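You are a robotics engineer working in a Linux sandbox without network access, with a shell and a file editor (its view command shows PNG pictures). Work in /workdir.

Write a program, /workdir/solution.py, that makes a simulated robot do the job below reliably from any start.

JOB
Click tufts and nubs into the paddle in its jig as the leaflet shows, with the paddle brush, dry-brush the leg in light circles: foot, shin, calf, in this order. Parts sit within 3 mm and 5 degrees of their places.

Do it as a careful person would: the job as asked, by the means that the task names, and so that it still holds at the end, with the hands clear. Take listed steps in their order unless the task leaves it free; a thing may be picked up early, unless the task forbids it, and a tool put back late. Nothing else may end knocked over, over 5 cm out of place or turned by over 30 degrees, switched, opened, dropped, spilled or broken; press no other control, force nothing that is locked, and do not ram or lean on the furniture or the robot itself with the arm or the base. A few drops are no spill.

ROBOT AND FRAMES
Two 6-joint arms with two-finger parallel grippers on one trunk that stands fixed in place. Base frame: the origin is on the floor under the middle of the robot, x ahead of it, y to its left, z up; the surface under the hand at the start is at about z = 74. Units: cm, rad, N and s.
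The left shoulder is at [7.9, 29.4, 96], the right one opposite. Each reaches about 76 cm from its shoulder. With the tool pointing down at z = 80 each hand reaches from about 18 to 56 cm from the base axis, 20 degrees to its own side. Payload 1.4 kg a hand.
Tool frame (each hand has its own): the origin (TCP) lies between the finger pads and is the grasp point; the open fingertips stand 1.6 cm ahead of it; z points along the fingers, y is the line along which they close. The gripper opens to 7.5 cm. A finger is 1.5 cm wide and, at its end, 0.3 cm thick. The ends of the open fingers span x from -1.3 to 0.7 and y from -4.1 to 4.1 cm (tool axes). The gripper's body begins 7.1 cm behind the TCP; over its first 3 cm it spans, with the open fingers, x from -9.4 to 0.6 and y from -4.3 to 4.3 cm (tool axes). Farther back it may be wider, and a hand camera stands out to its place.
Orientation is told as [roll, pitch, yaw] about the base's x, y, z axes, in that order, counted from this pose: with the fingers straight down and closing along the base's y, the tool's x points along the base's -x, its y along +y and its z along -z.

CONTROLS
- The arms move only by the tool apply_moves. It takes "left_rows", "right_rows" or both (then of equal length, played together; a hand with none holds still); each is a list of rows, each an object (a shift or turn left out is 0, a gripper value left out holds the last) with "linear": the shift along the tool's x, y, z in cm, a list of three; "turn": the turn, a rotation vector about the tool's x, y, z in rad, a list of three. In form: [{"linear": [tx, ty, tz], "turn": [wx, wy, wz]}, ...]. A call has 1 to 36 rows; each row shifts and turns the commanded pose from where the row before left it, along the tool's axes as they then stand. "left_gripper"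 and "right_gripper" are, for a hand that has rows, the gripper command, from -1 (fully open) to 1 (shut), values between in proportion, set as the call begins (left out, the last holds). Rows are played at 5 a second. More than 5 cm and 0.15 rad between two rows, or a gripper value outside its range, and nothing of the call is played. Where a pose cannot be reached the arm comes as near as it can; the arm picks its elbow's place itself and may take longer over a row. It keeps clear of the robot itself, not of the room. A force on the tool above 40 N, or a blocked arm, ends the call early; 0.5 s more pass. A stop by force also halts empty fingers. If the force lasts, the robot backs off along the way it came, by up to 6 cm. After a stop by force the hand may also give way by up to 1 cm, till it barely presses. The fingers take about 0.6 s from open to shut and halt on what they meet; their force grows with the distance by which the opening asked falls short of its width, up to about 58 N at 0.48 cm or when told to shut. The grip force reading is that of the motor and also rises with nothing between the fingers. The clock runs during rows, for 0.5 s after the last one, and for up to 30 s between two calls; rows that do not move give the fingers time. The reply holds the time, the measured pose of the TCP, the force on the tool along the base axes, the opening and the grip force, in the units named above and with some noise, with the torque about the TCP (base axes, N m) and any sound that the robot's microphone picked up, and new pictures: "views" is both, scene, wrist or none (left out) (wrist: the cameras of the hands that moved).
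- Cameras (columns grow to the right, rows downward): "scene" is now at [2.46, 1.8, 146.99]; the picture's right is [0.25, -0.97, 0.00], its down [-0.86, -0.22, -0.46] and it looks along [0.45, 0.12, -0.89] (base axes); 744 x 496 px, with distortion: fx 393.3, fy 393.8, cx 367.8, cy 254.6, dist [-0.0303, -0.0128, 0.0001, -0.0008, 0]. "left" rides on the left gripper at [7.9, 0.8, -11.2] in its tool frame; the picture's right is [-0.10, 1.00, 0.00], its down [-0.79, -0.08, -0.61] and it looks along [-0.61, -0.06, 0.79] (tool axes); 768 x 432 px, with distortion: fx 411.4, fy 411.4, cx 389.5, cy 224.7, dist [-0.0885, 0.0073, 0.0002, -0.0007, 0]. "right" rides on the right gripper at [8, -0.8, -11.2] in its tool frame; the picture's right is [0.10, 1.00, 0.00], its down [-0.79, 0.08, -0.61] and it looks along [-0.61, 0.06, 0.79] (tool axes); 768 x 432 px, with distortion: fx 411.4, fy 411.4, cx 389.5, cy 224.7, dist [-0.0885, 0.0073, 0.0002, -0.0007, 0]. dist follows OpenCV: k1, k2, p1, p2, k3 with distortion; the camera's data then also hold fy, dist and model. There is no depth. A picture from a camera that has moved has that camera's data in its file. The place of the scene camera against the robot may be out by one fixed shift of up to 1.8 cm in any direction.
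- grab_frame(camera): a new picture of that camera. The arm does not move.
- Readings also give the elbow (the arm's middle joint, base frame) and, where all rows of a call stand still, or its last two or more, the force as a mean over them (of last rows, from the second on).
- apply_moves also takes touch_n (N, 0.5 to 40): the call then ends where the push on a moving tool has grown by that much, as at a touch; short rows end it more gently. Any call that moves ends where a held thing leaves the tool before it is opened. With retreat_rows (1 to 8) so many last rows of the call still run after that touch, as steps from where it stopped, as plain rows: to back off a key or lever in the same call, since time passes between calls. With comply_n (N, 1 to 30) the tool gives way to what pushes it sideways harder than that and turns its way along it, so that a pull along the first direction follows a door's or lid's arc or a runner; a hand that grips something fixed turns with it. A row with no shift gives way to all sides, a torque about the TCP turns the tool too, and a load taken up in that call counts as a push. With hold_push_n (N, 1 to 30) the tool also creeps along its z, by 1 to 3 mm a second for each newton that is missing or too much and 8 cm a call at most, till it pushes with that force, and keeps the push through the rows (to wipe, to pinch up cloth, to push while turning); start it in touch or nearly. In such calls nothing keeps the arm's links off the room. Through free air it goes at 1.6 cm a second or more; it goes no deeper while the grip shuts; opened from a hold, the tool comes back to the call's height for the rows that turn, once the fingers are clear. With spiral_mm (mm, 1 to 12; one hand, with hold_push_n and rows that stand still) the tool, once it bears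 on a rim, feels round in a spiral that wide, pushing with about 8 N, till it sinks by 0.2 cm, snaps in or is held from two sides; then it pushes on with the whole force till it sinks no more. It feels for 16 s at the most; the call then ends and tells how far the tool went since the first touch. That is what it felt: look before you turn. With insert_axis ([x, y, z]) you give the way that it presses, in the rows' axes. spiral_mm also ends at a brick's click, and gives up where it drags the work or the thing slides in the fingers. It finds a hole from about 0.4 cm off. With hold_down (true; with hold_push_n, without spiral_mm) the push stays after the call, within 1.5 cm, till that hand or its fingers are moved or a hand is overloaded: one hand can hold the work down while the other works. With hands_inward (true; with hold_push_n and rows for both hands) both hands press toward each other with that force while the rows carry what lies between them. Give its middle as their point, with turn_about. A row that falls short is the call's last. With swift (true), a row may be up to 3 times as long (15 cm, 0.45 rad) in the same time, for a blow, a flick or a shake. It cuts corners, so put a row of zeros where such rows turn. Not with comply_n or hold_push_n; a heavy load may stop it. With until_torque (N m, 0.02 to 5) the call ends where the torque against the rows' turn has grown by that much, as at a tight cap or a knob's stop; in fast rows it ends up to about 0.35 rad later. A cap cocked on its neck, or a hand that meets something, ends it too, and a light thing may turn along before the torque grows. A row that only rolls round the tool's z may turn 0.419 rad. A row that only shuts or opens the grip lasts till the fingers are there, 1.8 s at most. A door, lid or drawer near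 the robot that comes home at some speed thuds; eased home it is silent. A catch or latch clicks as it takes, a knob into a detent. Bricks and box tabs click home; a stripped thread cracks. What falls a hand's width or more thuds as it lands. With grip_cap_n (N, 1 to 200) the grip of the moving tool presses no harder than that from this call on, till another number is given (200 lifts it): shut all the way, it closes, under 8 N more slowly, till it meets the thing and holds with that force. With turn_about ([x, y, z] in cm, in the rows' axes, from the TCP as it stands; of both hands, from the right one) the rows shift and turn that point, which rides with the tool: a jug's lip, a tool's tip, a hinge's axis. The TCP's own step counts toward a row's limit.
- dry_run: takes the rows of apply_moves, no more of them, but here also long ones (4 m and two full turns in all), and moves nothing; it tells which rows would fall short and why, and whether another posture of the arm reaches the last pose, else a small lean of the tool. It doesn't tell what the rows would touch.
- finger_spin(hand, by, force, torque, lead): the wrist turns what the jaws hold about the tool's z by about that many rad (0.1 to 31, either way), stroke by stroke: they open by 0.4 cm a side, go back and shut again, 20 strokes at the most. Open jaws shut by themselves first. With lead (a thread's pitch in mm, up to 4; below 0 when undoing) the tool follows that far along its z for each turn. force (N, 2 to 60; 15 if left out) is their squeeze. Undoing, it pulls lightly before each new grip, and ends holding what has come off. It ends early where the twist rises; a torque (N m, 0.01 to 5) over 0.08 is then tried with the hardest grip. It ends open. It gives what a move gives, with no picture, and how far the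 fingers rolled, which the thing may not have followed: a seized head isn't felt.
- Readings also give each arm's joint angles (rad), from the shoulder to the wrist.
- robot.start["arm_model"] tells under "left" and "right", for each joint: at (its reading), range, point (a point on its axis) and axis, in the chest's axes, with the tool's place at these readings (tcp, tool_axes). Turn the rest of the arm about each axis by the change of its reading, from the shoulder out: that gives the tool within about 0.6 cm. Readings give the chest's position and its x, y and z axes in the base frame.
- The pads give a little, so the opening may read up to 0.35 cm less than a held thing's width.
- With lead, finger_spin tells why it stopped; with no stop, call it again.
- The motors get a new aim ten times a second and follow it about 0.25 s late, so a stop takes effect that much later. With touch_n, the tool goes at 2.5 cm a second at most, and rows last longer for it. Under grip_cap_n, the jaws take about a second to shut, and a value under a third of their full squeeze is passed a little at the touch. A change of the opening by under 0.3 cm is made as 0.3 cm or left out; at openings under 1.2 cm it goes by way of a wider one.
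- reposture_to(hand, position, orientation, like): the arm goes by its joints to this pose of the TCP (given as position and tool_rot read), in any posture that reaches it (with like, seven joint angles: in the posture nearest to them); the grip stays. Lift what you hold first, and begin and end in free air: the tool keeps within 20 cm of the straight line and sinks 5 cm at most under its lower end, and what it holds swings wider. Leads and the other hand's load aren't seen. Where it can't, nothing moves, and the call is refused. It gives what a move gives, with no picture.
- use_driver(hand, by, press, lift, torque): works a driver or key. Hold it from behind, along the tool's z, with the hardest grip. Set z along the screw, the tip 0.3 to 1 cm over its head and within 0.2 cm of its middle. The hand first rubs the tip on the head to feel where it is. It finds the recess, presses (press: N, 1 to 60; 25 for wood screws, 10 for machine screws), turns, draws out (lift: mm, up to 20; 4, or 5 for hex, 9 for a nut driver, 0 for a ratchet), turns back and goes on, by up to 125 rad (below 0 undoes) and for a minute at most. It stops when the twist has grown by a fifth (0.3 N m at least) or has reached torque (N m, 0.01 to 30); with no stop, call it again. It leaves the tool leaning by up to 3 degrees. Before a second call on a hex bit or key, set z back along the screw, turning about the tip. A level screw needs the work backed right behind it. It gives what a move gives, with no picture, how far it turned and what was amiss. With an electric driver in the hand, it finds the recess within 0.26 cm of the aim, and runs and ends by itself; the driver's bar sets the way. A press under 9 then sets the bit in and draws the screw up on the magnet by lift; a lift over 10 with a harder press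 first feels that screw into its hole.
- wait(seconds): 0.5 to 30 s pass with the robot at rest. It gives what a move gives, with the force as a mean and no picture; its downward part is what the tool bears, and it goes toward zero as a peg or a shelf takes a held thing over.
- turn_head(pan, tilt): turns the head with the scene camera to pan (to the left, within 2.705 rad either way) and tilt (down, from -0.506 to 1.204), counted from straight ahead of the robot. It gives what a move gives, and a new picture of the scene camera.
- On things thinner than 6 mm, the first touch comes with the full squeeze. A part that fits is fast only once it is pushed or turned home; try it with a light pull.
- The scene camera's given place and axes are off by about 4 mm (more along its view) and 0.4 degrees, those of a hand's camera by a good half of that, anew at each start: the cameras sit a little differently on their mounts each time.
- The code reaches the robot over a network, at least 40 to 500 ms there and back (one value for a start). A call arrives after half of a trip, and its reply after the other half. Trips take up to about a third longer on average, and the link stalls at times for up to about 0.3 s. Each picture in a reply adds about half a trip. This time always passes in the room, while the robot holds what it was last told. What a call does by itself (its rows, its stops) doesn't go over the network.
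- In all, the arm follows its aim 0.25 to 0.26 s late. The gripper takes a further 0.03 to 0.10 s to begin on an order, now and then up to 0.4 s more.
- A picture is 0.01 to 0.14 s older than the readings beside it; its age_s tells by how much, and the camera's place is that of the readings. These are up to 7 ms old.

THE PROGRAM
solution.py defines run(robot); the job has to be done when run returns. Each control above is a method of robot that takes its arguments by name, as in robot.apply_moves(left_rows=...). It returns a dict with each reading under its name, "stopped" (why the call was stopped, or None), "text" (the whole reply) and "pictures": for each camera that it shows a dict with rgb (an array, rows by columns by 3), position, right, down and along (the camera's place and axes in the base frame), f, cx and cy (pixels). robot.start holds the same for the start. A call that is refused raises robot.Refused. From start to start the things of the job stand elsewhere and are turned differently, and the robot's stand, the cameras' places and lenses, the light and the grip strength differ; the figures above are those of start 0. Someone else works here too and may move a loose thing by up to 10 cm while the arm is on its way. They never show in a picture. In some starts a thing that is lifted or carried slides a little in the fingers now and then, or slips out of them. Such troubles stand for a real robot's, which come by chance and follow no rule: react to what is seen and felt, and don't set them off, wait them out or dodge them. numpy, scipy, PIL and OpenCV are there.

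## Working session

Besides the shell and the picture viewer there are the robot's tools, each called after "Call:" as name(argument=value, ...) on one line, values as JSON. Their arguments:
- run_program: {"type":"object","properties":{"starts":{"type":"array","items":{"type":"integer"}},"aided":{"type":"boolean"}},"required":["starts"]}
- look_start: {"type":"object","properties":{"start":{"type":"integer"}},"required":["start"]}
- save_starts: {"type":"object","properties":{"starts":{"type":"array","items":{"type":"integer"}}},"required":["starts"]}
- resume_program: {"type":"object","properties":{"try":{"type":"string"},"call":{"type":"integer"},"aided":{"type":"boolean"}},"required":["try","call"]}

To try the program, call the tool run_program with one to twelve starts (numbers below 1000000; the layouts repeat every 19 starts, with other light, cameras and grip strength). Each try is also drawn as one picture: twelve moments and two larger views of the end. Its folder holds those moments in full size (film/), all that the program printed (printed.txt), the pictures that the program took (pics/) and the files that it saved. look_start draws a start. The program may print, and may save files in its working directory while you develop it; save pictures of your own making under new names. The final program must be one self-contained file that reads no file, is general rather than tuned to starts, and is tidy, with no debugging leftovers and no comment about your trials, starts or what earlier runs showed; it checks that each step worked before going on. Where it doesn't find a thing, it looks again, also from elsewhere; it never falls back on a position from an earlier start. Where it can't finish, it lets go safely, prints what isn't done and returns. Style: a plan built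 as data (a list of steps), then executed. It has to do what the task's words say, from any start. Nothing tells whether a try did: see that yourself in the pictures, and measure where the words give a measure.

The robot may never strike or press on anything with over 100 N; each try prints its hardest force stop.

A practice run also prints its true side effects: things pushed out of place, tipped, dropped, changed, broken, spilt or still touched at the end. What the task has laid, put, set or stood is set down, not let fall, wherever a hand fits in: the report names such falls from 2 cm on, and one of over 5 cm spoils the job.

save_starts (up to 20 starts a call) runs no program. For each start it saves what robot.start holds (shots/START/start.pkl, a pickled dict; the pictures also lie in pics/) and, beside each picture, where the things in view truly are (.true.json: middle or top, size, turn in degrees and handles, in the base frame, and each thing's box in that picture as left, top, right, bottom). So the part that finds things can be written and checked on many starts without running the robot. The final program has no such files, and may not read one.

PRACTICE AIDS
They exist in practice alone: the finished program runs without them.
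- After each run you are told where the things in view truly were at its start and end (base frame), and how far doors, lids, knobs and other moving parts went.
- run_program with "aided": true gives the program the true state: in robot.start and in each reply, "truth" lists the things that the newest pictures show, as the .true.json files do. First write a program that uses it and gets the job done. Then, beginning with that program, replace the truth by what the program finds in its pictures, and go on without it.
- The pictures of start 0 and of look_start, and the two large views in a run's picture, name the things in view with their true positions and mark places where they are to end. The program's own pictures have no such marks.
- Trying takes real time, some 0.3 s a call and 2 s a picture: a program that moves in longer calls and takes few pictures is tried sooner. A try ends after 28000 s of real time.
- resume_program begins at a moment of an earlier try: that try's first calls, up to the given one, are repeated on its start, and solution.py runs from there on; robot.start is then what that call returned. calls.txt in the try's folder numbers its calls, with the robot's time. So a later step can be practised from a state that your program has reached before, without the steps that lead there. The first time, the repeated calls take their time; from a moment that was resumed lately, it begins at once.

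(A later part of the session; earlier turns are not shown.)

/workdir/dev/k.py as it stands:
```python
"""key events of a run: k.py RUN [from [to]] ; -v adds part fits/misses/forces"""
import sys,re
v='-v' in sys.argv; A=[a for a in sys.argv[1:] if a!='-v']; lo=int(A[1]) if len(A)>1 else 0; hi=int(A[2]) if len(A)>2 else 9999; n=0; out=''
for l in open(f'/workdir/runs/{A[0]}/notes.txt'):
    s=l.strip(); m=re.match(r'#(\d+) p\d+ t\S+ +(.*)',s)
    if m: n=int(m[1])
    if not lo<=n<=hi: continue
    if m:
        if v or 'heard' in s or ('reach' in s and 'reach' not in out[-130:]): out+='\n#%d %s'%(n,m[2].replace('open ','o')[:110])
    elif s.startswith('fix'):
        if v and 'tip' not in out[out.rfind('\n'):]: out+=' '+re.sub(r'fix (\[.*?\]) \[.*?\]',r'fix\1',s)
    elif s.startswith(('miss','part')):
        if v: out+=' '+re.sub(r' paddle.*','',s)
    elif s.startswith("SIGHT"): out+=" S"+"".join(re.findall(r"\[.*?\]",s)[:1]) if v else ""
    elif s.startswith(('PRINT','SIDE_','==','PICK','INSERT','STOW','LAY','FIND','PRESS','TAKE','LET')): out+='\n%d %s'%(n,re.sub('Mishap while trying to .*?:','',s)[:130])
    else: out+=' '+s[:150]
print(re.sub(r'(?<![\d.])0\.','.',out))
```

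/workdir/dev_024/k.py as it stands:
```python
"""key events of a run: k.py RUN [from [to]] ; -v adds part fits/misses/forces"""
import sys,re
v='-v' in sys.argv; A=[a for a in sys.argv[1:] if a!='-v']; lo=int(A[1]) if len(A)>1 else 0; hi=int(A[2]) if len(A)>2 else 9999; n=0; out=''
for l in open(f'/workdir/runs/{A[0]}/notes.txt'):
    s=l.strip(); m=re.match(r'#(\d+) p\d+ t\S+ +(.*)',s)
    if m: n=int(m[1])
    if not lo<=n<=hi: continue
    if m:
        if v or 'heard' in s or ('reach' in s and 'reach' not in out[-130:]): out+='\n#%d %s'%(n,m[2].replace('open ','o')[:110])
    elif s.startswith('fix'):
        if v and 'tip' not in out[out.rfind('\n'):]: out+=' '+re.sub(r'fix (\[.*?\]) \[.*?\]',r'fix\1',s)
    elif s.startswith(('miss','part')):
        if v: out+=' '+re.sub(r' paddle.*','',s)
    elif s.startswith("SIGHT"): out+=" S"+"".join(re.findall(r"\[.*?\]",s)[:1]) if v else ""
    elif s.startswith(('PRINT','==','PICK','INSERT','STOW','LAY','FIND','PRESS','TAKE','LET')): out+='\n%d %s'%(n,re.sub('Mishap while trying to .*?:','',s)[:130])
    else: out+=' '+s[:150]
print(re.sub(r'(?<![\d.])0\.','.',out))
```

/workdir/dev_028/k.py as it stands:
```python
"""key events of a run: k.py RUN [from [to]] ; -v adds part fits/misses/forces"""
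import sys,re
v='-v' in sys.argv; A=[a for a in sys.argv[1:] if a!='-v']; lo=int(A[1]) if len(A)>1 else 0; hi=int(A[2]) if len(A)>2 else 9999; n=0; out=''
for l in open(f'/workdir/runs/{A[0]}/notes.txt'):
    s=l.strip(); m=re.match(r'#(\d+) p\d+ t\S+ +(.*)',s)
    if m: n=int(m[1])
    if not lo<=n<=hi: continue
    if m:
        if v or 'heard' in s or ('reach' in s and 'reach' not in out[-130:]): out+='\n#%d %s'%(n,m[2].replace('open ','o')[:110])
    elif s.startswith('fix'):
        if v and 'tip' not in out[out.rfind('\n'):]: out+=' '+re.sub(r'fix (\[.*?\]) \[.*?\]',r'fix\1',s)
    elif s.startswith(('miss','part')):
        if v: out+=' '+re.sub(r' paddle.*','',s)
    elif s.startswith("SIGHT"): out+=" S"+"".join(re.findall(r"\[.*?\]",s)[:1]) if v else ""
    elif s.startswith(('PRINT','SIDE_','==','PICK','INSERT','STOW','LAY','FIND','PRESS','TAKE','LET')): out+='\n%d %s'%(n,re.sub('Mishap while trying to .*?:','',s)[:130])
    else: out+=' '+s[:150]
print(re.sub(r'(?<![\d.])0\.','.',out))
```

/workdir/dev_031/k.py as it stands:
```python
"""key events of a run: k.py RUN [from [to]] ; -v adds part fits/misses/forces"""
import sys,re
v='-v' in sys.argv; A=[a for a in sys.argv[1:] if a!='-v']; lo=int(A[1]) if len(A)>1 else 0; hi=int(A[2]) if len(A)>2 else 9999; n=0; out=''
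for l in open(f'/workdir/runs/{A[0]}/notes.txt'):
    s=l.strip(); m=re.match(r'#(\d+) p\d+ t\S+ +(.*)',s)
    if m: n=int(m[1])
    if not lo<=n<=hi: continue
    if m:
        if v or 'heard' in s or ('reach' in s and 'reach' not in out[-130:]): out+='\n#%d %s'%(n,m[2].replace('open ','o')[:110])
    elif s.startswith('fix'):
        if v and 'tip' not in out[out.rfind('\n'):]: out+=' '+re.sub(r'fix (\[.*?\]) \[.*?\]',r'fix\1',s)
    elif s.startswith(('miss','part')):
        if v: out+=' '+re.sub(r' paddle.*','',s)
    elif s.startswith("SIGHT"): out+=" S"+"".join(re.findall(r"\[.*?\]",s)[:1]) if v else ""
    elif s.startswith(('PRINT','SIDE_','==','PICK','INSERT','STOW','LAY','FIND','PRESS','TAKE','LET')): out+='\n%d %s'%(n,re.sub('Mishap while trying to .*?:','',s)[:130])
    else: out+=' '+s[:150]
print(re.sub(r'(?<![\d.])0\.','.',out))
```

```bash
cd /workdir; cat dev/p6_brush.py
```

```text
# ---------------------------------------------------------------- handling the brush

HANDLE_Z = -0.8                       # the handle's middle, from the paddle's face
ROUND_HANDLE = 4.7                    # the opening with which a hand comes to the handle
CLOSING_HAND = np.vstack([hand_points(ROUND_HANDLE), hand_points(1.5)])
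FACE_DOWN = rot([np.pi, 0, 0])
FREE_SPOTS = ((-12.5, 1), (-12, -14), (-7, -14))            # level ground for the paddle's head

# A tool pose in the paddle's frame, the way from which the hand comes, the opening it reads, and
# whether the grip serves only to lay the brush down better.
Grip = namedtuple("Grip", "tool way width makeshift", defaults=[False])


def handle_grip(side, lean, along, camera_to_head):
    """A grip from the paddle's face (side 0), back (2) or edges (1, 3), the fingers leaning toward its head."""
    about = rot([side * np.pi / 2, 0, 0])
    axes = about @ tool_axes(0, lean) @ rot(UP * np.pi * camera_to_head)
    return Grip(pose((along, 0, HANDLE_Z), axes), about[:, 2], 1.55 if side % 2 else 2.34)


FACE_GRIP = handle_grip(0, 0.4, -15.5, False)
BACK_GRIP = handle_grip(2, 0.75, -13.5, True)    # leaning far, the soft wrist cushions the bristles
NECK_GRIP = Grip(pose((-7.3, 0, HANDLE_Z), rot(UP * 0.25) @ rot([-np.pi / 2, 0, 0])), np.array([0, -1, 0]), 1.5)
LEANS = np.linspace(-0.6, 0.6, 7)
PICK_UP_GRIPS = (
    [FACE_GRIP] + [handle_grip(0, lean, -17.3, False) for lean in LEANS[4:]]
    + [handle_grip(2, lean, along + 3 * lean, True) for lean in LEANS[:6] for along in (-17, -15.3)]
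    + [handle_grip(*grip)._replace(makeshift=True) for grip in product(range(4), LEANS, (-9.5, -14), (False, True))])


def holding(brush, grip, distance=0.0):
    """The tool's pose for a grip on the brush at a pose, or so far short of it."""
    return brush @ pose(grip.way * distance) @ grip.tool


def meeting_place(bench, grip):
    """The brush's pose at which the hands pass it to each other, pitched to suit the left hand's grip."""
    tilt = np.arctan2(grip.tool[0, 2], -grip.tool[2, 2]) % (2 * np.pi)
    axes = rot(UP * -0.6) @ rot([-0.25, 0, 0]) @ rot([0, 0.9 * (tilt - 0.4), 0])
    return bench.right.base @ pose(bench.right.pivots[0] + (34, 38, 6.5), axes) @ pose(-NECK_GRIP.tool[:3, 3])


def carry(bench, frame, pace=0.6, ease=False):
    """Queues a move of the held brush to a pose."""
    return bench.paddle.holder.to(frame @ inverse(bench.paddle.offset), pace, ease)


def find_brush(bench, arm, reaches=(45, 9), freedom=(0.5, 0.03)):
    """Corrects from a hand's picture where the brush is; how much of its outline shows, 0 if it isn't seen."""
    bench.view, bench.viewer = bench.link.view(arm.side), arm
    brush = bench.paddle
    solids = bench.brush_solids(arm.camera[:3, 3])
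    hands = bench.other(arm).fingers + arm.fingers
    middle = start = brush.frame @ pose((-10, 0, HANDLE_Z))
    for reach in reaches:
        fit = bench.fit(placed(solids, middle @ inverse(start)), middle, freedom, reach, front=hands)
        middle = fit.frame
    if fit.support < 0.5:
        return 0.0
    brush.put(middle @ inverse(start) @ brush.frame, brush.holder)
    return fit.support


def find_swung_brush(bench, arm):
    """Finds the brush in the other hand, however it has swung between the fingers."""
    brush, gripped, fits = bench.paddle, bench.paddle.offset, []
    for swing in sorted(np.linspace(-0.9, 0.9, 13), key=abs):
        brush.offset = pose(axes=rot([0, swing, 0])) @ gripped
        fits.append((find_brush(bench, arm, (90, 21, 9), (0.5, 0.05)), brush.offset))
    found, brush.offset = max(fits, key=first)
    return found


def close_on_handle(bench, arm, grip):
    """Grips the handle; then the hand that held it before lets go."""
    brush, giver = bench.paddle, bench.paddle.holder
    arm.pause(2).play(0)
    if abs(arm.opening - grip.width) > 0.35:
        raise Failed(f"the {arm.side} hand missed the handle")
    slid = gap(pose(), inverse(arm.frame) @ holding(brush.frame, grip)) * (1, 0, 1, 0, 1, 0)
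    brush.put(arm.frame @ moved(pose(), slid) @ inverse(grip.tool), arm)
    brush.astray, bench.grip = False, grip
    if giver:
        giver.play(ROUND_HANDLE)


def look_around(bench, arm):
    """Checks the hand's place against the leg or the board, whichever it is over, if they show."""
    over_leg = apply(inverse(bench.leg), arm.frame[:3, 3])[1] > -14
    return look_at_leg(bench) if over_leg else bench.look(arm)


def at_handle(brush, relief, grip, roll):
    """The tool's pose for a grip on the lying brush, and by how much it is raised to clear the ground."""
    tool = brush.frame @ moved(grip.tool, np.array([0, 0, 0, roll, 0, 0]))
    height = max(0, 0.1 - relief.gaps(apply(tool, CLOSING_HAND)).min())
    return raised(tool, height), height


def way_to_handle(bench, relief):
    """The best grip for the left hand on the brush as it lies, and its roll about the handle."""
    arm, brush, options = bench.left, bench.paddle, []
    for grip, roll in product(PICK_UP_GRIPS, (0, 0.2, -0.2, 0.4, -0.4)):
        if brush.frame[2, :3] @ grip.way > 0.5:
            tool, height = at_handle(brush, relief, grip, roll)
            cost = height + 3 * abs(roll) + 0.7 * (grip is not FACE_GRIP) + 3 * grip.makeshift - 0.3 * grip.tool[0, 2]
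            options += [(cost, grip, roll, tool)] * int(height < 2)
    for _, grip, roll, tool in sorted(options, key=first):
        if arm.reaches(tool) and arm.reaches(raised(tool, 5)):
            return grip, roll
    raise Failed("the brush lies so that the hand can't take it")


def take_brush(bench):
    """Takes the brush up from where it lies, as deep between the fingers as there is room."""
    arm, brush = bench.left, bench.paddle
    if brush.astray:
        find_stray_brush(bench)
    relief = Relief(scenery(bench, brush) + [s for s in bench.brush_solids(UP) if s.name not in ("handle", "cord")])
    grip, roll = way_to_handle(bench, relief)
    park(bench, bench.right)
    for height, pace in ((8, 0.8), (3, 0.4)):
        arm.to(raised(at_handle(brush, relief, grip, roll)[0], height), pace).pause().play(ROUND_HANDLE, views="wrist")
        if brush.astray:
            look_around(bench, arm)
            find_brush(bench, arm, (21, 6), (0.5, 0.015))
        else:
            must_look(bench, arm)
    arm.nudge(at_handle(brush, relief, grip, roll)[0]).play()
    close_on_handle(bench, arm, grip)
    arm.rise(2, 0.15).rise(3).pause().play(views="wrist")
    look_around(bench, arm)
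    find_brush(bench, arm, (12, 6))


def lay_brush_down(bench):
    """Lays the held brush on a free spot, turned to suit the left hand as far as the wrist allows."""
    brush, arm = bench.paddle, bench.paddle.holder
    relief, options = Relief(scenery(bench, brush)), []
    points = np.vstack([solid.points for solid in bench.brush_solids(UP)] + [apply(arm.frame, CLOSING_HAND)])
    for spot, turn, side, roll in product(FREE_SPOTS, np.arange(-3, 3.1, 0.3), (0, 2), (0, 0.6, -0.6)):
        axes = rot(UP * (bench.left.bearing(spot) + turn)) @ rot([0, side * np.pi / 2, 0]) @ rot([roll, 0, 0])
        frame = pose((*spot, 0), axes)
        frame = raised(frame, -relief.gaps(apply(frame @ inverse(brush.frame), points)).min())
        tool = frame @ inverse(brush.offset)
        if tool[2, 2] < -0.3 and arm.reaches(tool) and arm.reaches(raised(tool, 8)):
            handy = bench.left.reaches(holding(frame, handle_grip(side, 0.4, -15.8, side == 2)))
            options.append((abs(turn) + relief.gaps(frame[None, :3, 3])[0] - 2 * handy, tool))
    if not options:
        raise Failed("there is no place for the brush")
    tool = min(options, key=first)[1]
    arm.rise(3).to(raised(tool, 8), 0.6).pause().to(raised(tool, 3), 0.3).pause().play(views="wrist")
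    look_around(bench, arm)
    arm.nudge(tool).play()
    brush.lose()
    arm.play(ROUND_HANDLE)
    arm.shift(-6 * arm.frame[:3, 2]).play()


def take_over(bench, arm, grip, distance):
    """A hand comes from a distance to the brush, as its camera shows it, and takes it from the other."""
    brush, found = bench.paddle, True
    for _ in range(4):
        spot = holding(brush.frame, grip, distance if found else distance + 7)
        arm.to(spot, 0.5).pause().play(ROUND_HANDLE, views="wrist")
        found = find_brush(bench, arm) > 0.6 or find_swung_brush(bench, arm)
        if found and norm(gap(spot, holding(brush.frame, grip, distance))[:3]) < 1.5:
            break
    else:
        raise Failed(f"the {arm.side} hand's camera doesn't find the brush")
    for _ in range(3):
        arm.nudge(holding(brush.frame, grip), pace=0.3).play(views="wrist")
        find_brush(bench, arm, (9,))
        if norm(arm.miss(holding(brush.frame, grip))) < 0.4:
            break
    close_on_handle(bench, arm, grip)


def hold_brush(bench, grip):
    """Gets the brush into the left hand with a grip. To turn it over, the right hand takes it
    by its neck and swings it round for the left to grip anew."""
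    left, right, brush = bench.left, bench.right, bench.paddle
    for _ in range(3):
        if not brush.holder:
            take_brush(bench)
        if not bench.grip.makeshift:
            break
        lay_brush_down(bench)
    else:
        raise Failed("the brush doesn't come to lie the right way round")
    if bench.grip is grip:
        return
    if brush.holder is left:
        old = bench.grip
        if old is BACK_GRIP:
            hold_over_foot(bench)
        else:
            left.rise(8, 0.8)
        carry(bench, meeting_place(bench, old)).pause().play()
        right.to(holding(brush.frame, NECK_GRIP, 14))
        take_over(bench, right, NECK_GRIP, 6)
        left.shift(4 * brush.frame[:3, :3] @ old.way).pause()
    left.to(holding(meeting_place(bench, FACE_GRIP) @ pose((-10, 0, 0)), FACE_GRIP, 3), 0.7).play(ROUND_HANDLE)
    carry(bench, meeting_place(bench, grip)).pause().play()
    find_brush(bench, left)
    take_over(bench, left, grip, 4)
    right.to(holding(brush.frame, NECK_GRIP, 5), 0.4).to(holding(brush.frame, NECK_GRIP, 14)).play()
    park(bench, right)
    if grip is BACK_GRIP:
        hold_over_foot(bench)


def lies_in_jig(brush):
    """The jig leaves the paddle more play along the handle than across it."""
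    change = gap(IN_JIG, brush.frame)
    return norm(change[:3] * (0.7, 1, 1)) < 0.55 and norm(change[3:5]) < 0.06


def put_back(bench):
    """Lays the brush into its jig. Low down it hides the jig, so the last bit goes by the readings."""
    arm, brush = bench.left, bench.paddle
    hold_brush(bench, FACE_GRIP)
    for height in (10, 5):
        carry(bench, raised(IN_JIG, height), ease=height < 10).pause().play(views="wrist")
        must_look(bench, arm)
        find_brush(bench, arm, (21, 6))
    for height in (3.5, 2.2, 1.3, -0.1):
        arm.nudge(raised(IN_JIG, height) @ inverse(brush.offset), brush.offset[:3, 3], ease=height > 2).play()
        if height > 3:
            bench.look(arm)
    brush.put(IN_JIG)
    brush.lose()
    arm.play(ROUND_HANDLE)
    arm.rise(5).to(holding(IN_JIG @ pose((9, 0, 0)), FACE_GRIP, 11), 0.7).pause().play(views="wrist")
    must_look(bench, arm)
    if not (find_brush(bench, arm, (21, 6)) and lies_in_jig(brush)):
        raise Failed("the brush doesn't lie flat in its jig")
    brush.astray = False
```

```bash
cd /workdir; cat dev/p8_mishaps.py; grep -n "def brush_solids" -A28 dev/p4_bench.py; grep -n "def hand_points" -A22 dev/p*.py
```

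```text
# ---------------------------------------------------------------- after a mishap

TILTS = (-0.6, -0.45, -0.3, -0.15, 0.1, 0.3, 0.45, 0.55, 0.65, 0.75)
MOST_LEAN = 0.6       # a part that leans no more than this gets its peg into a socket
CELLS = np.array([(x, y, z) for x, z in ((-10.55, PLATE_Z), (-3.05, PLATE_Z), (-19.3, BOARD_Z))
                  for y in (-25.25, -19.75, -14.25)])     # between the sockets, and before the rack
LOOKS = {"nub": ["nub"], "pale": ["pale", "brass"], "dark": ["dark", "lit dark", "brass"],
         "paddle": ["wood", "lit wood", "pale", "nub"]}
SURROUNDS = (
    [Solid("floor", box((-45, 0), (-39, 51), [0]), "board", 0),
     Solid("table", box((-26, 24), (-38, 51), [TABLE_Z]), "board", 0)]
    + [Solid("leaflet", np.array([(11, 32, 77), (18, -14, 77), (30, -14, 77), (30, 32, 77)]) + (0.6 * up, 0, up), "card", 0)
       for up in range(0, 19, 3)])    # it leans back, here in steps


class Relief:
    """The heights of some solids as a map. Away from the board, clutter is assumed."""
    PITCH, CORNER, SHAPE = 0.15, (-45, -60), np.array([500, 850])

    def __init__(self, solids):
        self.heights = np.full(self.SHAPE, TABLE_Z + 9, np.float32)
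        for solid in sorted(SURROUNDS + solids, key=lambda s: s.points[:, 2].max()):
            cv2.fillConvexPoly(self.heights, cv2.convexHull(self.cells(solid.points)[:, ::-1].copy()),
                               float(solid.points[:, 2].max()))

    def cells(self, points):
        return np.clip((points[:, :2] - self.CORNER) / self.PITCH, 0, self.SHAPE - 1).astype(np.int32)

    def gaps(self, points):
        return points[:, 2] - self.heights[tuple(self.cells(points).T)]

    def clears(self, tool, opening):
        return self.gaps(apply(tool, hand_points(opening))).min() > 0


def scenery(bench, without, eye=UP * 200):
    """The solids of all that is known to lie on the table, but for one thing."""
    loose = [part for part in bench.parts if not part.holder and part is not without]
    brush = bench.brush_solids(eye) if bench.in_jig and without is not bench.paddle else []
    return [PLANK] + placed(LEG, bench.leg) + BOARD + bench.part_solids(loose, eye) + brush


def unexplained(bench, view, camera, thing):
    """For each pixel, how much more it looks like a thing than like what is known to be there."""
    known = scenery(bench, thing, camera[:3, 3])
    owners = view.paint(placed(known, inverse(camera)))[0]
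    seen, expected = tone(view.rgb), tone([COLOUR[s.colour] for s in known + [PLANK]])[owners]
    seen -= np.median((seen - expected)[owners < len(known)], axis=0)
    mismatch = np.min([unlike(seen - tone(COLOUR[colour])) for colour in LOOKS[thing.kind]], axis=0)
    return np.maximum(0, np.minimum(unlike(seen - expected), 0.6) - mismatch)


def sightings(bench, view, camera, thing, height=0.8):
    """The likeliest places for a part, at a height above what it rests on."""
    eye, relief, evidence = camera[:3, 3], Relief(scenery(bench, thing)), unexplained(bench, view, camera, thing)
    size = 0.63 * view.focal[0] / norm(eye - thing.frame[:3, 3])
    blobs = cv2.GaussianBlur(evidence, (0, 0), size) - cv2.GaussianBlur(evidence, (0, 0), 2.5 * size)
    found = []
    for _ in range(40):
        _, strength, _, pixel = cv2.minMaxLoc(blobs)
        cv2.circle(blobs, pixel, int(4 * size), 0, -1)
        ray = camera[:3, :3] @ view.rays(pixel)
        heights = np.array([TABLE_Z, BOARD_Z, PLATE_Z, FACE_Z, SKIN_Z]) + height
        points = eye + np.outer((heights - eye[2]) / min(ray[2], -0.05), ray)
        found += [(strength / (20 + norm(place - thing.frame[:3, 3])), place)
                  for place in points[np.abs(relief.gaps(points) - height) < 0.25]]
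    return [place for _, place in sorted(found, key=lambda entry: -entry[0])]


def free_seats(bench, part):
    """Where a part's foot can go: in the rack's free sockets, and in the paddle's free holes."""
    seats = [(x, y, PLATE_Z - PEG) for x, y in SOCKETS] + [seat(bench, hole)[:3, 3] for hole in HOLES]
    others = np.array([other.frame[:3, 3] for other in bench.parts if other is not part])
    return [np.array(place) for place in seats if norm(others - place, axis=1).min() > 1]


def lying(kind, middle, heading):
    """The pose of a part on its side, with its head toward a heading."""
    return pose(middle, rot(UP * heading) @ rot([0, np.pi / 2, 0])) @ pose(-UP * HEIGHT[kind] / 2)


def foot_in(socket, axis):
    """Where the foot of a part is that leans in a socket."""
    lean = axis * (1, 1, 0)
    return socket + (UP - axis) * PEG / 2 + norm(lean) * (0.8 * UP - 0.25 * lean)


def guesses_for(bench, part):
    """Fits of a stray part to the newest hand picture: on its side, on its peg, in a seat or leaning in one."""
    half = UP * HEIGHT[part.kind] / 2
    low, high = (sightings(bench, bench.view, bench.viewer.camera, part, height)[:2] for height in (0.8, half[2]))
    fits = []
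    for guess in ([lying(part.kind, place, turn * np.pi / 8) for place in low for turn in range(16)]
                  + [pose(place - half) for place in high]):
        part.put(guess)
        fits.append(bench.fit_part(part, (np.array([0.4, 0.4, 0.03]), np.array([0.03, 0.03, 0.2])), 27))
    for free in free_seats(bench, part):
        if any(norm(free - place) < 5 for place in low + high):
            part.put(pose(free))
            fits.append(bench.fit_part(part, level(0.05, 0)))
        if any(norm(free - place) < 2.5 for place in low):
            for turn, lean in product(range(12), (0.65, 1.05)):
                axes = rot(UP * turn * np.pi / 6) @ rot([0, lean, 0])
                part.put(pose(foot_in(free, axes[:, 2]), axes))
                fits.append(bench.fit_part(part, (0.05, 0.1)))
    others = np.array([apply(other.frame, half) for other in bench.parts if other is not part])
    return [fit for fit in fits if fit.support > 0.5 and norm(others - apply(fit.frame, half), axis=1).min() > 1.2]


def seated(bench, part, frame):
    return frame[2, 2] > 0.95 and any(norm(frame[:3, 3] - free) < 0.3 for free in free_seats(bench, part))


def find_part(bench, part):
    """Takes a hand camera to where the head camera shows something like the part, and to where
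    it was. Each further look, from another side, tells between the poses that fit the one before."""
    view, board = next(overviews(bench))
    last = part.frame
    hints = [hint for hint in sightings(bench, view, inverse(board), part) if apply(inverse(bench.leg), hint)[1] < -20]
    missed_there = any(norm(gap(tool, last)[:3]) < 3 for tool in bench.grips_tried)
    hints.insert(3 if missed_there else 1, last[:3, 3])
    for hint in hints[:4]:
        arm = min(bench.arms, key=lambda a: norm(hint - a.shoulder))
        fits = []
        for aside in np.array([0, 0.7, 0.2]) * (1 if arm is bench.right else -1):
            part.put(pose(hint))
            hover(bench, arm, np.clip(hint[:2], (-15, -28), (3, 0)), [5], aside)
            options = []
            for fit in fits:
                part.put(fit.frame)
                again = bench.fit_part(part, level(0.05, 0.03), 3)
                options.append((fit.support + again.support + 0.2 * seated(bench, part, fit.frame), again.frame))
            merit, frame = max(options, key=first, default=(0, pose(hint)))
            part.put(frame)
            if merit > 1.2:
                return
            fits = guesses_for(bench, part)
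    part.put(last)
    raise Failed("the part is not to be seen")


def stray_grip(kind, frame, quarter, tilt):
    """The tool's pose on a part at some pose, and the width between the fingers. They close across
    the part, or on one that lies, from end to end if they are turned by an odd number of quarters."""
    axes, lies = tool_axes(heading_of(frame[:3, 2]) + quarter * np.pi / 2, tilt), abs(frame[2, 2]) < 0.7
    along, width = (HEIGHT[kind] / 2, HEIGHT[kind]) if lies and quarter % 2 else (HEIGHT[kind] - 1, WIDTH[kind])
    below = lies * (WIDTH[kind] / 2 - 0.25 - max(0.6 * np.sin(tilt), -0.8 * np.sin(tilt)))
    return pose(apply(frame, UP * along) - UP * below - axes @ FINGERTIP, axes), width


def can_go(arm, relief, tool, width):
    return relief.clears(tool, width + 1.6) and arm.reaches(tool) and arm.reaches(raised(tool, 6))


def stands(bench, relief, arm, part):
    """The ways in which an arm can come to a free socket: the foot's place and the tool's axes."""
    sockets = sorted((free for free in free_seats(bench, part) if free[2] < PLATE_Z),
                     key=lambda free: abs(norm(free - arm.shoulder) - 42))
    tools = [(socket, pose(socket) @ grip_on(part.kind, arm.bearing(socket) + aside, tilt))
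             for aside, socket, tilt in product((0, 0.7, -0.7, 1.4, -1.4), sockets[:3], TILTS)]
    return [(socket, tool[:3, :3]) for socket, tool in tools if can_go(arm, relief, tool, WIDTH[part.kind])]


def best_stand(ways, axis):
    """The least lean of a part whose axis is given in the tool's frame, and the way that has it."""
    leans = [max(angle_between(axes @ axis, UP), 0.2) for _, axes in ways]
    return (min(leans), ways[np.argmin(leans)]) if ways else (np.pi, None)


def stow(bench, part, socket, axes):
    """Sets the held part's peg into a socket and draws the part upright in a light grip."""
    arm, gripped = part.holder, UP * (HEIGHT[part.kind] - 1)

    def home():
        return pose(foot_in(socket, axes @ part.offset[:3, 2]) - axes @ part.offset[:3, 3], axes)

    lower_peg(bench, part, home)
    way = socket + gripped - apply(part.frame, gripped)
    part.put(pose(socket))
    try:
        arm.pause(5).shift(way, 0.04).pause().play(0, grip_cap_n=3)
    finally:
        arm.play(WIDTH[part.kind] + 1.2, grip_cap_n=200)
    arm.rise(2, 0.15).rise(5).play()


def lay_down(bench, relief, part, takers):
    """Lays the held part down, turned so that one of some arms can lean far toward its peg."""
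    arm, kind = part.holder, part.kind
    for tilt, cell, turn in product(TILTS[1:5], CELLS, sorted(np.arange(-3, 3.1, 0.25), key=abs)):
        frame, *nearly = (lying(kind, cell + UP * WIDTH[kind] / 2, heading_of(part.frame[:3, 2]) + turn + off)
                          for off in (0, -0.15, 0.15))
        axes = rot(UP * turn) @ arm.frame[:3, :3]
        tool = pose(apply(frame, UP * 1.6) - axes @ apply(part.offset, UP * 1.6), axes)
        if can_go(arm, relief, raised(tool, 0.3), arm.opening) and any(
                all(can_go(taker, relief, *stray_grip(kind, near, 0, tilt)) for near in nearly) for taker in takers):
            break
    else:
        raise Failed("there is no place for the part")
    arm.to(raised(tool, 6), 0.6).pause().to(raised(tool, 2.5), 0.3).pause().play(views="wrist")
    for height in (1, 0):
        must_look(bench, arm)
        arm.nudge(raised(tool, height)).play(views="wrist")
    part.put(frame)
    arm.play(arm.opening + 1.2)
    arm.rise(2, 0.15).rise(5).play()


def take_stray_part(bench, relief, part, ways):
    """Picks a part up with the grip that gets it most nearly upright, rather not one tried before."""
    options = []
    for arm, quarter, tilt in product(bench.arms, range(4), TILTS):
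        tool, width = stray_grip(part.kind, part.frame, quarter, tilt)
        if can_go(arm, relief, tool, width):
            lean = best_stand(ways[arm], part.frame[:3, 2] @ tool[:3, :3])[0]
            tries = sum(norm(gap(tool, old) * np.repeat([1, 5], 3)) < 1.2 for old in bench.grips_tried)
            options.append(((lean if lean < MOST_LEAN else width) + 0.1 * abs(tilt - 0.2) + tries, arm, tool, width))
    if not options:
        raise Failed("no hand gets at the part")
    _, arm, tool, width = min(options, key=first)
    bench.grips_tried.append(tool)
    pick(bench, arm, part, tool, width, 0.2)


def stand_up(bench, part):
    """Gets a stray part to stand in a socket. A hand takes it leaning one way and sets it in
    leaning the other; where there is no room for that, it first lays the part down elsewhere."""
    for _ in range(6):
        if not part.holder:
            find_part(bench, part)
            if seated(bench, part, part.frame):
                part.astray = False
                return
        relief = Relief(scenery(bench, part))
        ways = {arm: stands(bench, relief, arm, part) for arm in bench.arms}
        if not part.holder:
            take_stray_part(bench, relief, part, ways)
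        lean, way = best_stand(ways[part.holder], part.offset[:3, 2])
        if lean < MOST_LEAN + 0.15:
            stow(bench, part, *way)
        else:
            lay_down(bench, relief, part, [arm for arm in bench.arms if ways[arm]])
    raise Failed("the part doesn't stand in a socket")


def brush_in(bench, view, camera):
    """The level pose at which the paddle's shape covers most of what looks like it in the head picture."""
    pitch, corner = 0.5, (-35, -45, FACE_Z)
    grid = np.stack(np.mgrid[:94, :200, :1], -1)[:, :, 0] * pitch + corner
    pixels = view.project(apply(inverse(camera), grid)).astype(np.float32)
    above, found = cv2.remap(unexplained(bench, view, camera, bench.paddle), pixels, None, cv2.INTER_LINEAR), []
    above = np.minimum(above, 0.25)
    for heading in np.arange(0, 2 * np.pi, np.pi / 36):
        shape = np.zeros((101, 101), np.float32)
        for solid in placed(PADDLE, pose(axes=rot(UP * heading))):
            cv2.fillConvexPoly(shape, cv2.convexHull(np.round(solid.points[:, 1::-1] / pitch + 50).astype(np.int32)), 1)
        match = cv2.filter2D(above, -1, shape - cv2.GaussianBlur(shape, (0, 0), 6), borderType=cv2.BORDER_CONSTANT)
        found.append((match.max(), pose(grid[np.unravel_index(match.argmax(), match.shape)], rot(UP * heading))))
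    return max(found, key=first)[1]


def find_stray_brush(bench):
    """Finds the brush with the head camera, then with the left hand's on which side and how high it lies."""
    arm, brush = bench.left, bench.paddle
    for view, board in overviews(bench):
        eye, seen, fits = inverse(board)[:3, 3], brush_in(bench, view, inverse(board)), []
        brush.put(seen)
        hover(bench, arm, apply(seen, (-7, 0, 0)), [11], look=look_around)
        for roll, *heights in product((0, np.pi, 1.75, -1.75, 0.8, -0.8), (76.5, 78.5, 80.5, 82.5), (75.5, 79)):
            head, end = (eye + (point - eye) * (height - eye[2]) / (point[2] - eye[2])
                         for point, height in zip(apply(seen, [(0, 0, 0), (-19, 0, 0)]), heights))
            axes = rot(np.cross(seen[:3, 0], head - end) / norm(head - end)) @ seen[:3, :3] @ rot([roll, 0, 0])
            brush.put(pose(head, axes) @ pose(-UP * HANDLE_Z))
            fits.append((find_brush(bench, arm, (60, 21, 9, 6), (1, 0.1)), brush.frame))
        found, frame = max(fits, key=first)
        brush.put(frame)
        if found > 0.6:
            return
        park(bench, arm, 1.2)


def recover(bench):
    """Takes stock: notes what has left the hands, takes them clear, and finds board and paddle anew."""
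    for thing in bench.parts + [bench.paddle]:
        if thing.holder in bench.arms and thing.holder.opening < EMPTY:
            thing.lose()
    holders = [thing.holder for thing in bench.parts + [bench.paddle]]
    for arm in sorted(bench.arms, key=lambda a: a in holders):
        if arm not in holders:
            arm.play(arm.opening + 1)
        if arm.frame[2, 3] < CARRY_Z + 5:
            arm.rise(2, 0.15).rise(5).play()
        elif arm not in holders and norm(gap(bench.left.frame, bench.right.frame)[:3]) < 20:
            arm.shift(-8 * arm.frame[:3, 2]).play()
        park(bench, arm)
    view, board = next(overviews(bench))
    if bench.in_jig:
        brush = bench.paddle
        fit = view.fit(placed(bench.brush_solids(inverse(board)[:3, 3]), inverse(brush.frame)), board @ brush.frame,
                       leeway(*level(0.3, 0.05), board[:3, :3]), 3, placed(BOARD, board), spacing=2.0)
        if fit.support < 0.5:
            brush.lose()


def let_go(bench):
    """Sets down what the hands still hold, on the rack if nothing better works, and clears them."""
    for set_down in (put_back, lay_brush_down):
        with suppress(Failed):
            recover(bench)
            if bench.paddle.holder:
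                set_down(bench)
    for thing in [t for t in bench.parts + [bench.paddle] if t.holder in bench.arms]:
        arm = thing.holder
        with suppress(Failed):
            arm.rise(5).shift((CELLS[1] - thing.frame[:3, 3]) * (1, 1, 0)).play()
            arm.rise(PLATE_Z - thing.frame[2, 3], 0.2).play(touch_n=8)
        with suppress(Failed):
            arm.play(ROUND_HANDLE)
    with suppress(Failed):
        clear_hands(bench)
68:    def brush_solids(self, eye):
69-        fitted = self.part_solids([p for p in self.parts if p.holder is self.paddle], eye)
70-        if apply(inverse(self.paddle.frame), eye)[2] > 0:
71-            return placed(PADDLE, self.paddle.frame) + fitted
72-        return fitted + placed([s for s in PADDLE if s.name != "hole"], self.paddle.frame)
73-
74-    def layers(self):
75-        """The solids of the board, of the paddle if it lies there, and of the viewing hand."""
76-        arm = self.viewer
77-        eye = arm.camera[:3, 3]
78-        loose, held = (self.part_solids([p for p in self.parts if p.holder is holder], eye) for holder in (None, arm))
79-        brush, hand = self.brush_solids(eye), arm.fingers + held
80-        return (BOARD + loose, brush, hand) if self.in_jig else (BOARD + loose, [], brush + hand)
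81-
82-    def look(self, arm):
83-        """Finds from a new picture where the hand truly is, and how the paddle lies in its jig."""
84-        self.view, self.viewer = self.link.view(arm.side), arm
85-        known = int(arm.seen_from is not None and norm(arm.frame[:3, 3] - arm.seen_from) < 40)
86-        found = (any(self.find_hand(reaches) for reaches in [(15,)] * known + [(60, 9), (120, 21, 9)])
87-                 or any(self.find_hand((54, 12), wrist) for wrist in WRIST_BENDS * (not known)))
88-        if not self.in_jig:
89-            return found
90-        if not found:
91-            before = self.paddle.frame
92-            for turn in (0, 0.06, -0.06, 0.13, -0.13):
93-                self.paddle.put(IN_JIG @ pose(axes=rot(UP * turn)))
94-                if self.find_hand((60, 9)):
95-                    break
96-            else:
dev/p1_geometry.py:209:def hand_points(opening):
dev/p1_geometry.py-210-    """Points all over the fingers, the gripper's body and its camera, with a little to spare."""
dev/p1_geometry.py-211-    pieces = [(s.points - (s.points < 0) * (0.35, 0, 0))[:8] for s in finger_solids(opening)[:4]]
dev/p1_geometry.py-212-    pieces += [box((-10.1, 1.2), (-4.8, 4.8), (-5.3, -11)), box((5.5, 10.5), (-3.4, 3.4), (-9.5, -13.5))]
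dev/p1_geometry.py-213-    shares = np.linspace((0, 1), (1, 0), 11)
dev/p1_geometry.py-214-    return np.vstack(np.kron(np.kron(shares, shares), shares) @ pieces)
dev/p1_geometry.py-215-
dev/p1_geometry.py-216-
```

```bash
cd /workdir; grep -n "^PADDLE" -B14 -A16 dev/p1_geometry.py; python3 dev/k.py 033_start205 140 165 | cut -c1-220; cat dev/e17.py; cat dev/e8.py | head -80
```

```text
163-
164-
165-def handle_piece(x0, x1, proud):
166-    """A length of the handle; bare wood has a rounded end, the cord stands proud of it."""
167-    return np.vstack([rounded(x0 + inset * (not proud), x1, inset - 1.2 - proud, 1.2 + proud - inset, z, 0.4)
168-                      for z, inset in ((proud, 0.3), (-0.35, 0), (-1.25, 0), (-1.6 - proud, 0.3))])
169-
170-
171-def slab(*circles):
172-    """A flat piece of the leg, with a rounded edge, round some circles (x, y, radius)."""
173-    return np.vstack([ring(x, y, z, radius - inset, count=36) for x, y, radius in circles
174-                      for z, inset in ((-2.77, 0), (-1.6, 0.12), (-0.5, 0.71), (0, 1.8))])
175-
176-
177:PADDLE = (
178-    [Solid("handle", handle_piece(-20.15, -5, 0), "wood", 0.3), Solid("cord", handle_piece(-17.7, -8.6, 0.08), "cord", 0.2),
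179-     Solid("paddle", np.vstack([ring(0.2, 0, z, 6.06 - inset, 3.96 - inset, 64)
180-                                for z, inset in ((0, 0.23), (-0.25, 0), (-1.3, 0), (-1.6, 0.3))]), "wood", 0.5)]
181-    + [Solid("hole", ring(x, y, 0, 0.64), "hole", 1) for x, y in HOLES.values()])
182-LEG = [   # the leg's frame lies over the middle of its card, level with the skin
183-    Solid("card", np.vstack([rounded(-10, 10, -20, 20, z, 0.1) for z in (-3.77, -2.77)]), "card", 0.5),
184-    Solid("foot", slab((-4.43, -16.01, 2.85), (7.09, -17.27, 1.85), (-2.88, -13.4, 3.3)), "skin", 1),
185-    Solid("shin", slab((-0.59, 5.05, 6.05), (-3.25, -12.77, 3.09)), "skin", 1),
186-    Solid("calf", slab((-0.6, 13.54, 5.77), (-0.59, 5.05, 6.05)), "skin", 1)]
187-PATCHES = {"foot": (-0.7, -15.6, 0), "shin": (-1.9, -3.8, 0), "calf": (-0.7, 9.6, 0)}
188-
189-
190-def finger_solids(opening):
191-    """The gripper in its tool frame, from cross sections (z, back x, front x, thickness)."""
192-    sections = [(1.5, -0.57, 0.62, 0.28), (-1.41, -2.81, 0.68, 0.75), (-5.4, -5.6, 0.9, 2.7), (-9, -8, 0.9, 2.7)]
193-    solids = []

140 == click a pale part into the fourth left hole
140 PICK left pale [.70 -28.00 75.90] [.00 .64 1.80]
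143 INSERT 78.2 [-3.84 2.03 80.75] [.00 .62]
149 SIDE_VIEW SIDE [.08 -.00 -.12 .16 6.17 -.15]
#159 L10 o1.60 F[-11.0, 3.4, 26.5] heard: snap
162 == see where the leg lies now
164 == take the brush
164 TAKE_BRUSH WAY True False [.00 .00 1.00] -15.5 .4 0
# practice only: open the hand at the hanging meeting pose, to try the recovery
def drop(b):
    arm=b.left; note('DROP')
    carry(b,meeting_place(b,BACK_GRIP)).play()
    b.paddle.lose()
    with suppress(Failed): arm.pause(4).play(3.5)
    recover(b)
_H=("hold",hold_brush,(BACK_GRIP,))
PLAN=PLAN[:20]+[("drop",drop,()),_H]*2+PLAN[20:]
ATTEMPTS=4

def _fl(r,pre,b,p): note('      FLAKY',p,float(r)*100,[round(float(_speckle(b,q))*100,1) for q in PATCHES]); tr(b)
_speckle=speckle
_wrap(None,'speckle',_fl)
_wrap(None,'touch_skin',lambda r,pre,b,s,sag:(note('      TOUCH pitch',np.degrees(gap(pre,b.paddle.offset)[4]),'total',gap(BACK_GRIP.tool,inverse(b.paddle.offset))*[1,1,1,57,57,57],'sag',np.round(sag*1000)),tr(b)),lambda b,*x:b.paddle.offset)
_wrap(None,'find_stray_brush',lambda r,pre,b:tr(b))
_wrap(None,'way_to_handle',lambda r,*a:note('      WAY',r[0] is FACE_GRIP,r[0].makeshift,r[0].way,r[0].tool[0,3],float(np.arcsin(r[0].tool[0,2])),r[1]))
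_wrap(None,'brush_in',lambda r,*a:note('      HEAD',r[:3,3],heading_of(r[:3,0]),r[2,2]))
_wrap(None,'lay_brush_down',lambda r,pre,b:tr(b),lambda b:note('LAY_BRUSH'))
```

```bash
cd /workdir; python3 dev/k.py 033_start207 180 230 -v | cut -c1-330 | head -60
```

```text
#180 L6 o2.35 F[-1.4, -.4, -3.5] fix[-.20 -.03 -.07] tip [-14.69 1.67 80.54] sup .85 BRUSH True .92 [-.02 .04 .02 -.03 -.12 .68] TRUTH [44.6, 11.2, 81.8] 1 [80.8, 82.8] dir [1.00 -.07 -.02] mine [-6.81 1.06 81.83] .6 [1.00 -.07 -.01]
180 == turn the bristles down
#181 L12 o2.35 F[-1.0, -.5, -3.5]
181 TAKE_OVER
#182 R30 o4.70 F[-2.5, -2.8, 2.0] BRUSH True .86 [-.02 -.04 .53 1.67 .73 -.26] TRUTH [41.1, 7.7, 98.0] 13 [96.1, 100.0] dir [.84 -.54 -.03] mine [-10.01 -2.46 98.57] 12.2 [.84 -.55 -.02] miss [3.39 5.13 -.49]
#183 R6 o4.70 F[-1.4, -3.3, .7] BRUSH True .69 [-.02 .03 -.05 -.42 .05 -.20] TRUTH [41.1, 7.7, 98.1] 13 [96.1, 100.0] dir [.84 -.54 -.02] mine [-10.03 -2.44 98.51] 12.6 [.83 -.55 -.02] miss [-.09 -.10 -.02] TRUTH [41.1, 7.7, 98.1] 13 [96.1, 100.0] dir [.84 -.54 -.02] mine [-10.03 -2.44 98.51] 12.6 [.83 -.55 -.02]
#184 R2 o1.51 F[-.5, .8, 1.9]
#185 L1 o4.73 F[-3.2, .7, -1.0] GRIP [.01 .14 -.00 .00 -.00 -.21]
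#186 L8 o4.73 F[.8, -.3, .8]
#187 R24 o1.51 F[1.5, .3, .2]
#188 grab_frame BRUSH True .97 [.45 .02 .01 -.46 .57 -.83] TRUTH [40.7, 7.4, 97.4] 102 [83.7, 111.1] dir [-.31 -.09 -.95] mine [-10.41 -2.97 97.46] 102.3 [-.33 -.10 -.94]
188 TAKE_OVER
#189 L9 o4.73 F[-3.1, 2.0, -2.0] BRUSH True .9 [.18 -.05 .22 -1.24 -.13 .22] TRUTH [40.7, 7.4, 97.4] 102 [83.7, 111.2] dir [-.31 -.09 -.95] mine [-10.33 -3.16 97.26] 102.5 [-.33 -.10 -.94] miss [3.61 -2.88 -.80]
#190 L5 o4.73 F[-3.9, 3.0, -2.6] BRUSH False .47 [-.00 -.00 -.00 .00 .00 .00] TRUTH [40.7, 7.4, 97.5] 102 [83.8, 111.2] dir [-.32 -.09 -.95] mine [-10.33 -3.16 97.26] 102.5 [-.33 -.10 -.94] miss [.03 .16 -.11] TRUTH [40.7, 7.4, 97.5] 102 [83.8, 111.2] dir [-.32 -.09 -.95] mine [-10.33 -3.16 97.26] 102.5 [-.33 -.10 -.94]
#191 L2 o2.30 F[-.3, .6, -.6]
#192 R1 o4.73 F[1.2, .2, -1.6] GRIP [-.10 .00 .10 .00 -.02 -.00]
#193 R5 o4.73 F[1.4, 1.1, .5]
#194 R16 o4.73 F[-1.0, 1.8, -1.6]
#195 L24 o2.30 F[.7, .6, -.1]
195 == drop DROP
#196 L32 o2.30 F[-3.5, 2.6, -3.6]
#197 L4 o3.50 F[-.3, .7, 1.1] RECOVER
#198 L1 o4.51 F[-2.0, 1.9, -2.3]
#199 L11 o4.51 F[-1.3, -1.2, -2.4]
#200 R1 o5.71 F[.5, -.2, -.2]
#201 turn_head
201 == hold
201 TAKE_BRUSH
201 FIND_STRAY_BRUSH
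#202 turn_head HEAD [-10.00 3.00 78.20] -2.36 1.0
#203 L10 o7.50 F[-3.0, 1.9, -.3] fix[.01 -.17 -.26] tip [-16.23 10.68 89.37] sup .88 .12 .24 .12 .23 .16 .16 .13 .15 .41 .54 .35 .46 .32 .33 .15 .34 .23 .17 .17 .21 .17 .14 .13 .17 .97 .96 .97 .96 .96 .96 .34 .42 .17 .14 .13 .13 .11 .11 .12 .12 .18 .14 .19 .21 .15 .19 .14 .19 TRUTH [45.2, 18.8, 79.9] 99 [75.0, 84.8] dir [-.77 -.
#204 L11 o4.70 F[-6.0, 1.1, -1.2] fix[.03 -.55 -.69] tip [-4.34 9.59 86.42] sup .57 BRUSH False .46 [-.00 -.00 .00 .00 .00 .00] TRUTH [45.2, 18.8, 79.9] 99 [75.0, 84.8] dir [-.77 -.63 -.07] mine [-6.17 8.35 79.61] 99.3 [-.76 -.65 -.06]
#205 L4 o4.70 F[-4.1, 1.0, .4] fix[.32 .19 -1.76] tip [-4.20 10.56 80.40] sup .61 BRUSH False .34 [-.00 -.00 .00 .00 .00 .00] TRUTH [45.2, 18.8, 79.9] 99 [75.0, 84.8] dir [-.77 -.63 -.07] mine [-6.17 8.35 79.61] 99.3 [-.76 -.65 -.06] miss [-.15 -.36 -1.26]
#206 L8 o4.70 F[.3, -.3, 1.2] TRUTH [45.2, 18.8, 79.9] 99 [75.0, 84.8] dir [-.77 -.63 -.07] mine [-6.17 8.35 79.61] 99.3 [-.76 -.65 -.06]
#207 L2 o.00 F[-7.4, 1.2, .2]
207 PRINT  the left hand missed the handle. RECOVER
#208 L1 o1.01 F[.0, -.1, .0]
#209 L6 o1.01 F[-.3, -.6, -1.8]
#210 L9 o1.01 F[2.3, 1.5, .9]
#211 R1 o6.72 F[-.9, 1.4, -.4]
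#212 turn_head
212 == hold
212 TAKE_BRUSH
212 FIND_STRAY_BRUSH
#213 turn_head HEAD [-10.00 3.00 78.20] -2.36 1.0
#214 L10 o7.50 F[-2.7, .3, .1] fix[-.47 .49 1.87] tip [-16.58 11.46 91.46] sup .82 .13 .22 .12 .27 .10 .17 .12 .13 .25 .53 .39 .41 .38 .42 .39 .23 .21 .20 .18 .18 .19 .20 .15 .21 .93 .93 .93 .93 .93 .93 .93 .93 .14 .11 .14 .13 .11 .14 .15 .16 .19 .14 .14 .14 .13 .15 .20 .16 TRUTH [45.2, 18.8, 79.9] 99 [75.0, 84.8] dir [-.77 -.63
#215 L11 o4.70 F[-6.7, 1.4, -1.5] fix[.26 -.64 -.29] tip [-4.26 9.40 86.80] sup .55 BRUSH False .46 [-.00 -.00 .00 .00 .00 .00] TRUTH [45.2, 18.8, 79.9] 99 [75.0, 84.8] dir [-.77 -.63 -.07] mine [-6.17 8.38 79.69] 99.3 [-.76 -.64 -.05]
#216 L4 o4.70 F[-.5, -.5, 1.6] fix[.72 .19 -1.73] tip [-3.84 10.44 80.56] sup .65 BRUSH False .41 [-.00 -.00 .00 .00 .00 .00] TRUTH [45.2, 18.8, 79.9] 99 [75.0, 84.8] dir [-.77 -.63 -.07] mine [-6.17 8.38 79.69] 99.3 [-.76 -.64 -.05] miss [-.51 -.23 -1.43]
#217 L7 o4.70 F[-7.4, .7, -.4] TRUTH [45.2, 18.8, 79.9] 99 [75.0, 84.8] dir [-.77 -.63 -.07] mine [-6.17 8.38 79.69] 99.3 [-.76 -.64 -.05]
#218 L2 o.00 F[.2, -.8, .8]
218 PRINT  the left hand missed the handle. RECOVER
#219 L1 o1.01 F[-6.9, 1.0, .3]
#220 L6 o1.01 F[5.0, -1.8, .7]
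#221 L9 o1.01 F[2.5, 1.1, .5]
#222 R1 o7.50 F[1.7, -2.3, 1.5]
#223 turn_head
223 == hold
223 TAKE_BRUSH
223 FIND_STRAY_BRUSH
```

```bash
cd /workdir; python3 dev/k.py 033_start205 186 197 -v | cut -c1-1200 | grep -v "^$" | sed -e 's/sup .*TRUTH/ ... TRUTH/' ; ls runs | tail -12; ls runs/033_start205/ runs/033_start205/pics | tail -40; grep -n "" runs/033_start205/calls.txt | sed -n 192,199p | cut -c1-400
```

```text
#186 L4 o3.51 F[-2.1, 1.5, -1.8] RECOVER
#187 L1 o4.52 F[-1.5, 1.0, -.7]
#188 L11 o4.52 F[-2.1, -1.2, -1.8]
#189 R1 o5.69 F[1.8, -1.8, 1.1]
#190 turn_head
190 == hold
190 TAKE_BRUSH
190 FIND_STRAY_BRUSH
#191 turn_head HEAD [-15.50 .00 78.20] -1.57 1.0
#192 L10 o7.49 F[-2.4, 1.5, -.2] fix[-.05 -.23 .01] tip [-19.82 7.70 89.76]  ... TRUTH [36.1, 22.5, 77.5] 11 [75.1, 79.8] dir [.00 -1.00 -.07] mine [-15.34 7.25 77.55] 10.7 [.01 -1.00 -.06] WAY False True [.00 .00 1.00] -9.5 .0 0
#193 L14 o4.72 F[-4.0, 1.4, .7] fix[.65 .30 .03] tip [-14.99 9.97 85.53]  ... TRUTH [36.1, 22.5, 77.5] 11 [75.1, 79.8] dir [.00 -1.00 -.07] mine [-15.03 7.39 77.44] 11.6 [-.01 -1.00 -.05]
#194 L3 o4.72 F[-.7, .5, 1.6] LOOK FAILED .87 BRUSH True .79 [.00 .04 -.07 -.03 -.01 -.01] TRUTH [36.1, 22.5, 77.5] 11 [75.1, 79.8] dir [.00 -1.00 -.07] mine [-15.00 7.39 77.37] 11.7 [-.01 -1.00 -.05] miss [.17 .03 -3.00]
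#195 L6 o4.72 F[-1.3, .0, .9] TRUTH [36.1, 22.5, 77.5] 11 [75.1, 79.8] dir [.00 -1.00 -.07] mine [-15.00 7.39 77.37] 11.7 [-.01 -1.00 -.05]
#196 L2 o.00 F[-1.8, .2, 1.5]
196 PRINT  the left hand missed the handle. RECOVER
#197 L1 o1.01 F[-2.4, 1.6, 1.4]
032_start208
032_start209
032_start210
032_start217
033_start200
033_start202
033_start204
033_start205
033_start207
033_start208
033_start209
033_start217
231_left.json
231_left.png
232_left.json
232_left.png
233_left.json
233_left.png
241_scene.json
241_scene.png
242_scene.json
242_scene.png
243_left.json
243_left.png
244_left.json
244_left.png
245_left.json
245_left.png
252_scene.json
252_scene.png
253_scene.json
253_scene.png
254_left.json
254_left.png
255_left.json
255_left.png
256_left.json
256_left.png
263_scene.json
263_scene.png
264_scene.json
264_scene.png
265_left.json
265_left.png
266_left.json
266_left.png
267_left.json
267_left.png
274_scene.json
274_scene.png
277_scene.json
277_scene.png
192:192 506.6 s apply_moves
193:193 515.7 s apply_moves
194:194 517.3 s apply_moves
195:195 519.6 s apply_moves
196:196 521.2 s apply_moves
197:197 522.4 s apply_moves
198:198 524.3 s apply_moves
199:199 528.7 s apply_moves
```

```bash
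cd /workdir; python3 - <<'E'
import cv2,numpy as np
r='runs/033_start205/pics/'
import os
ims=[cv2.resize(cv2.imread(r+n),(768,432)) for n in ('191_scene.png','192_left.png','193_left.png','194_left.png')]
cv2.imwrite('v/a.png',np.vstack([np.hstack(ims[:2]),np.hstack(ims[2:])]))
E
```

```text
[ WARN:0@0.010] global loadsave.cpp:275 findDecoder imread_('runs/033_start205/pics/191_scene.png'): can't open/read file: check file path/integrity
Traceback (most recent call last):
  File "<stdin>", line 4, in <module>
cv2.error: OpenCV(4.12.0) /io/opencv/modules/imgproc/src/resize.cpp:4208: error: (-215:Assertion failed) !ssize.empty() in function 'resize'
```

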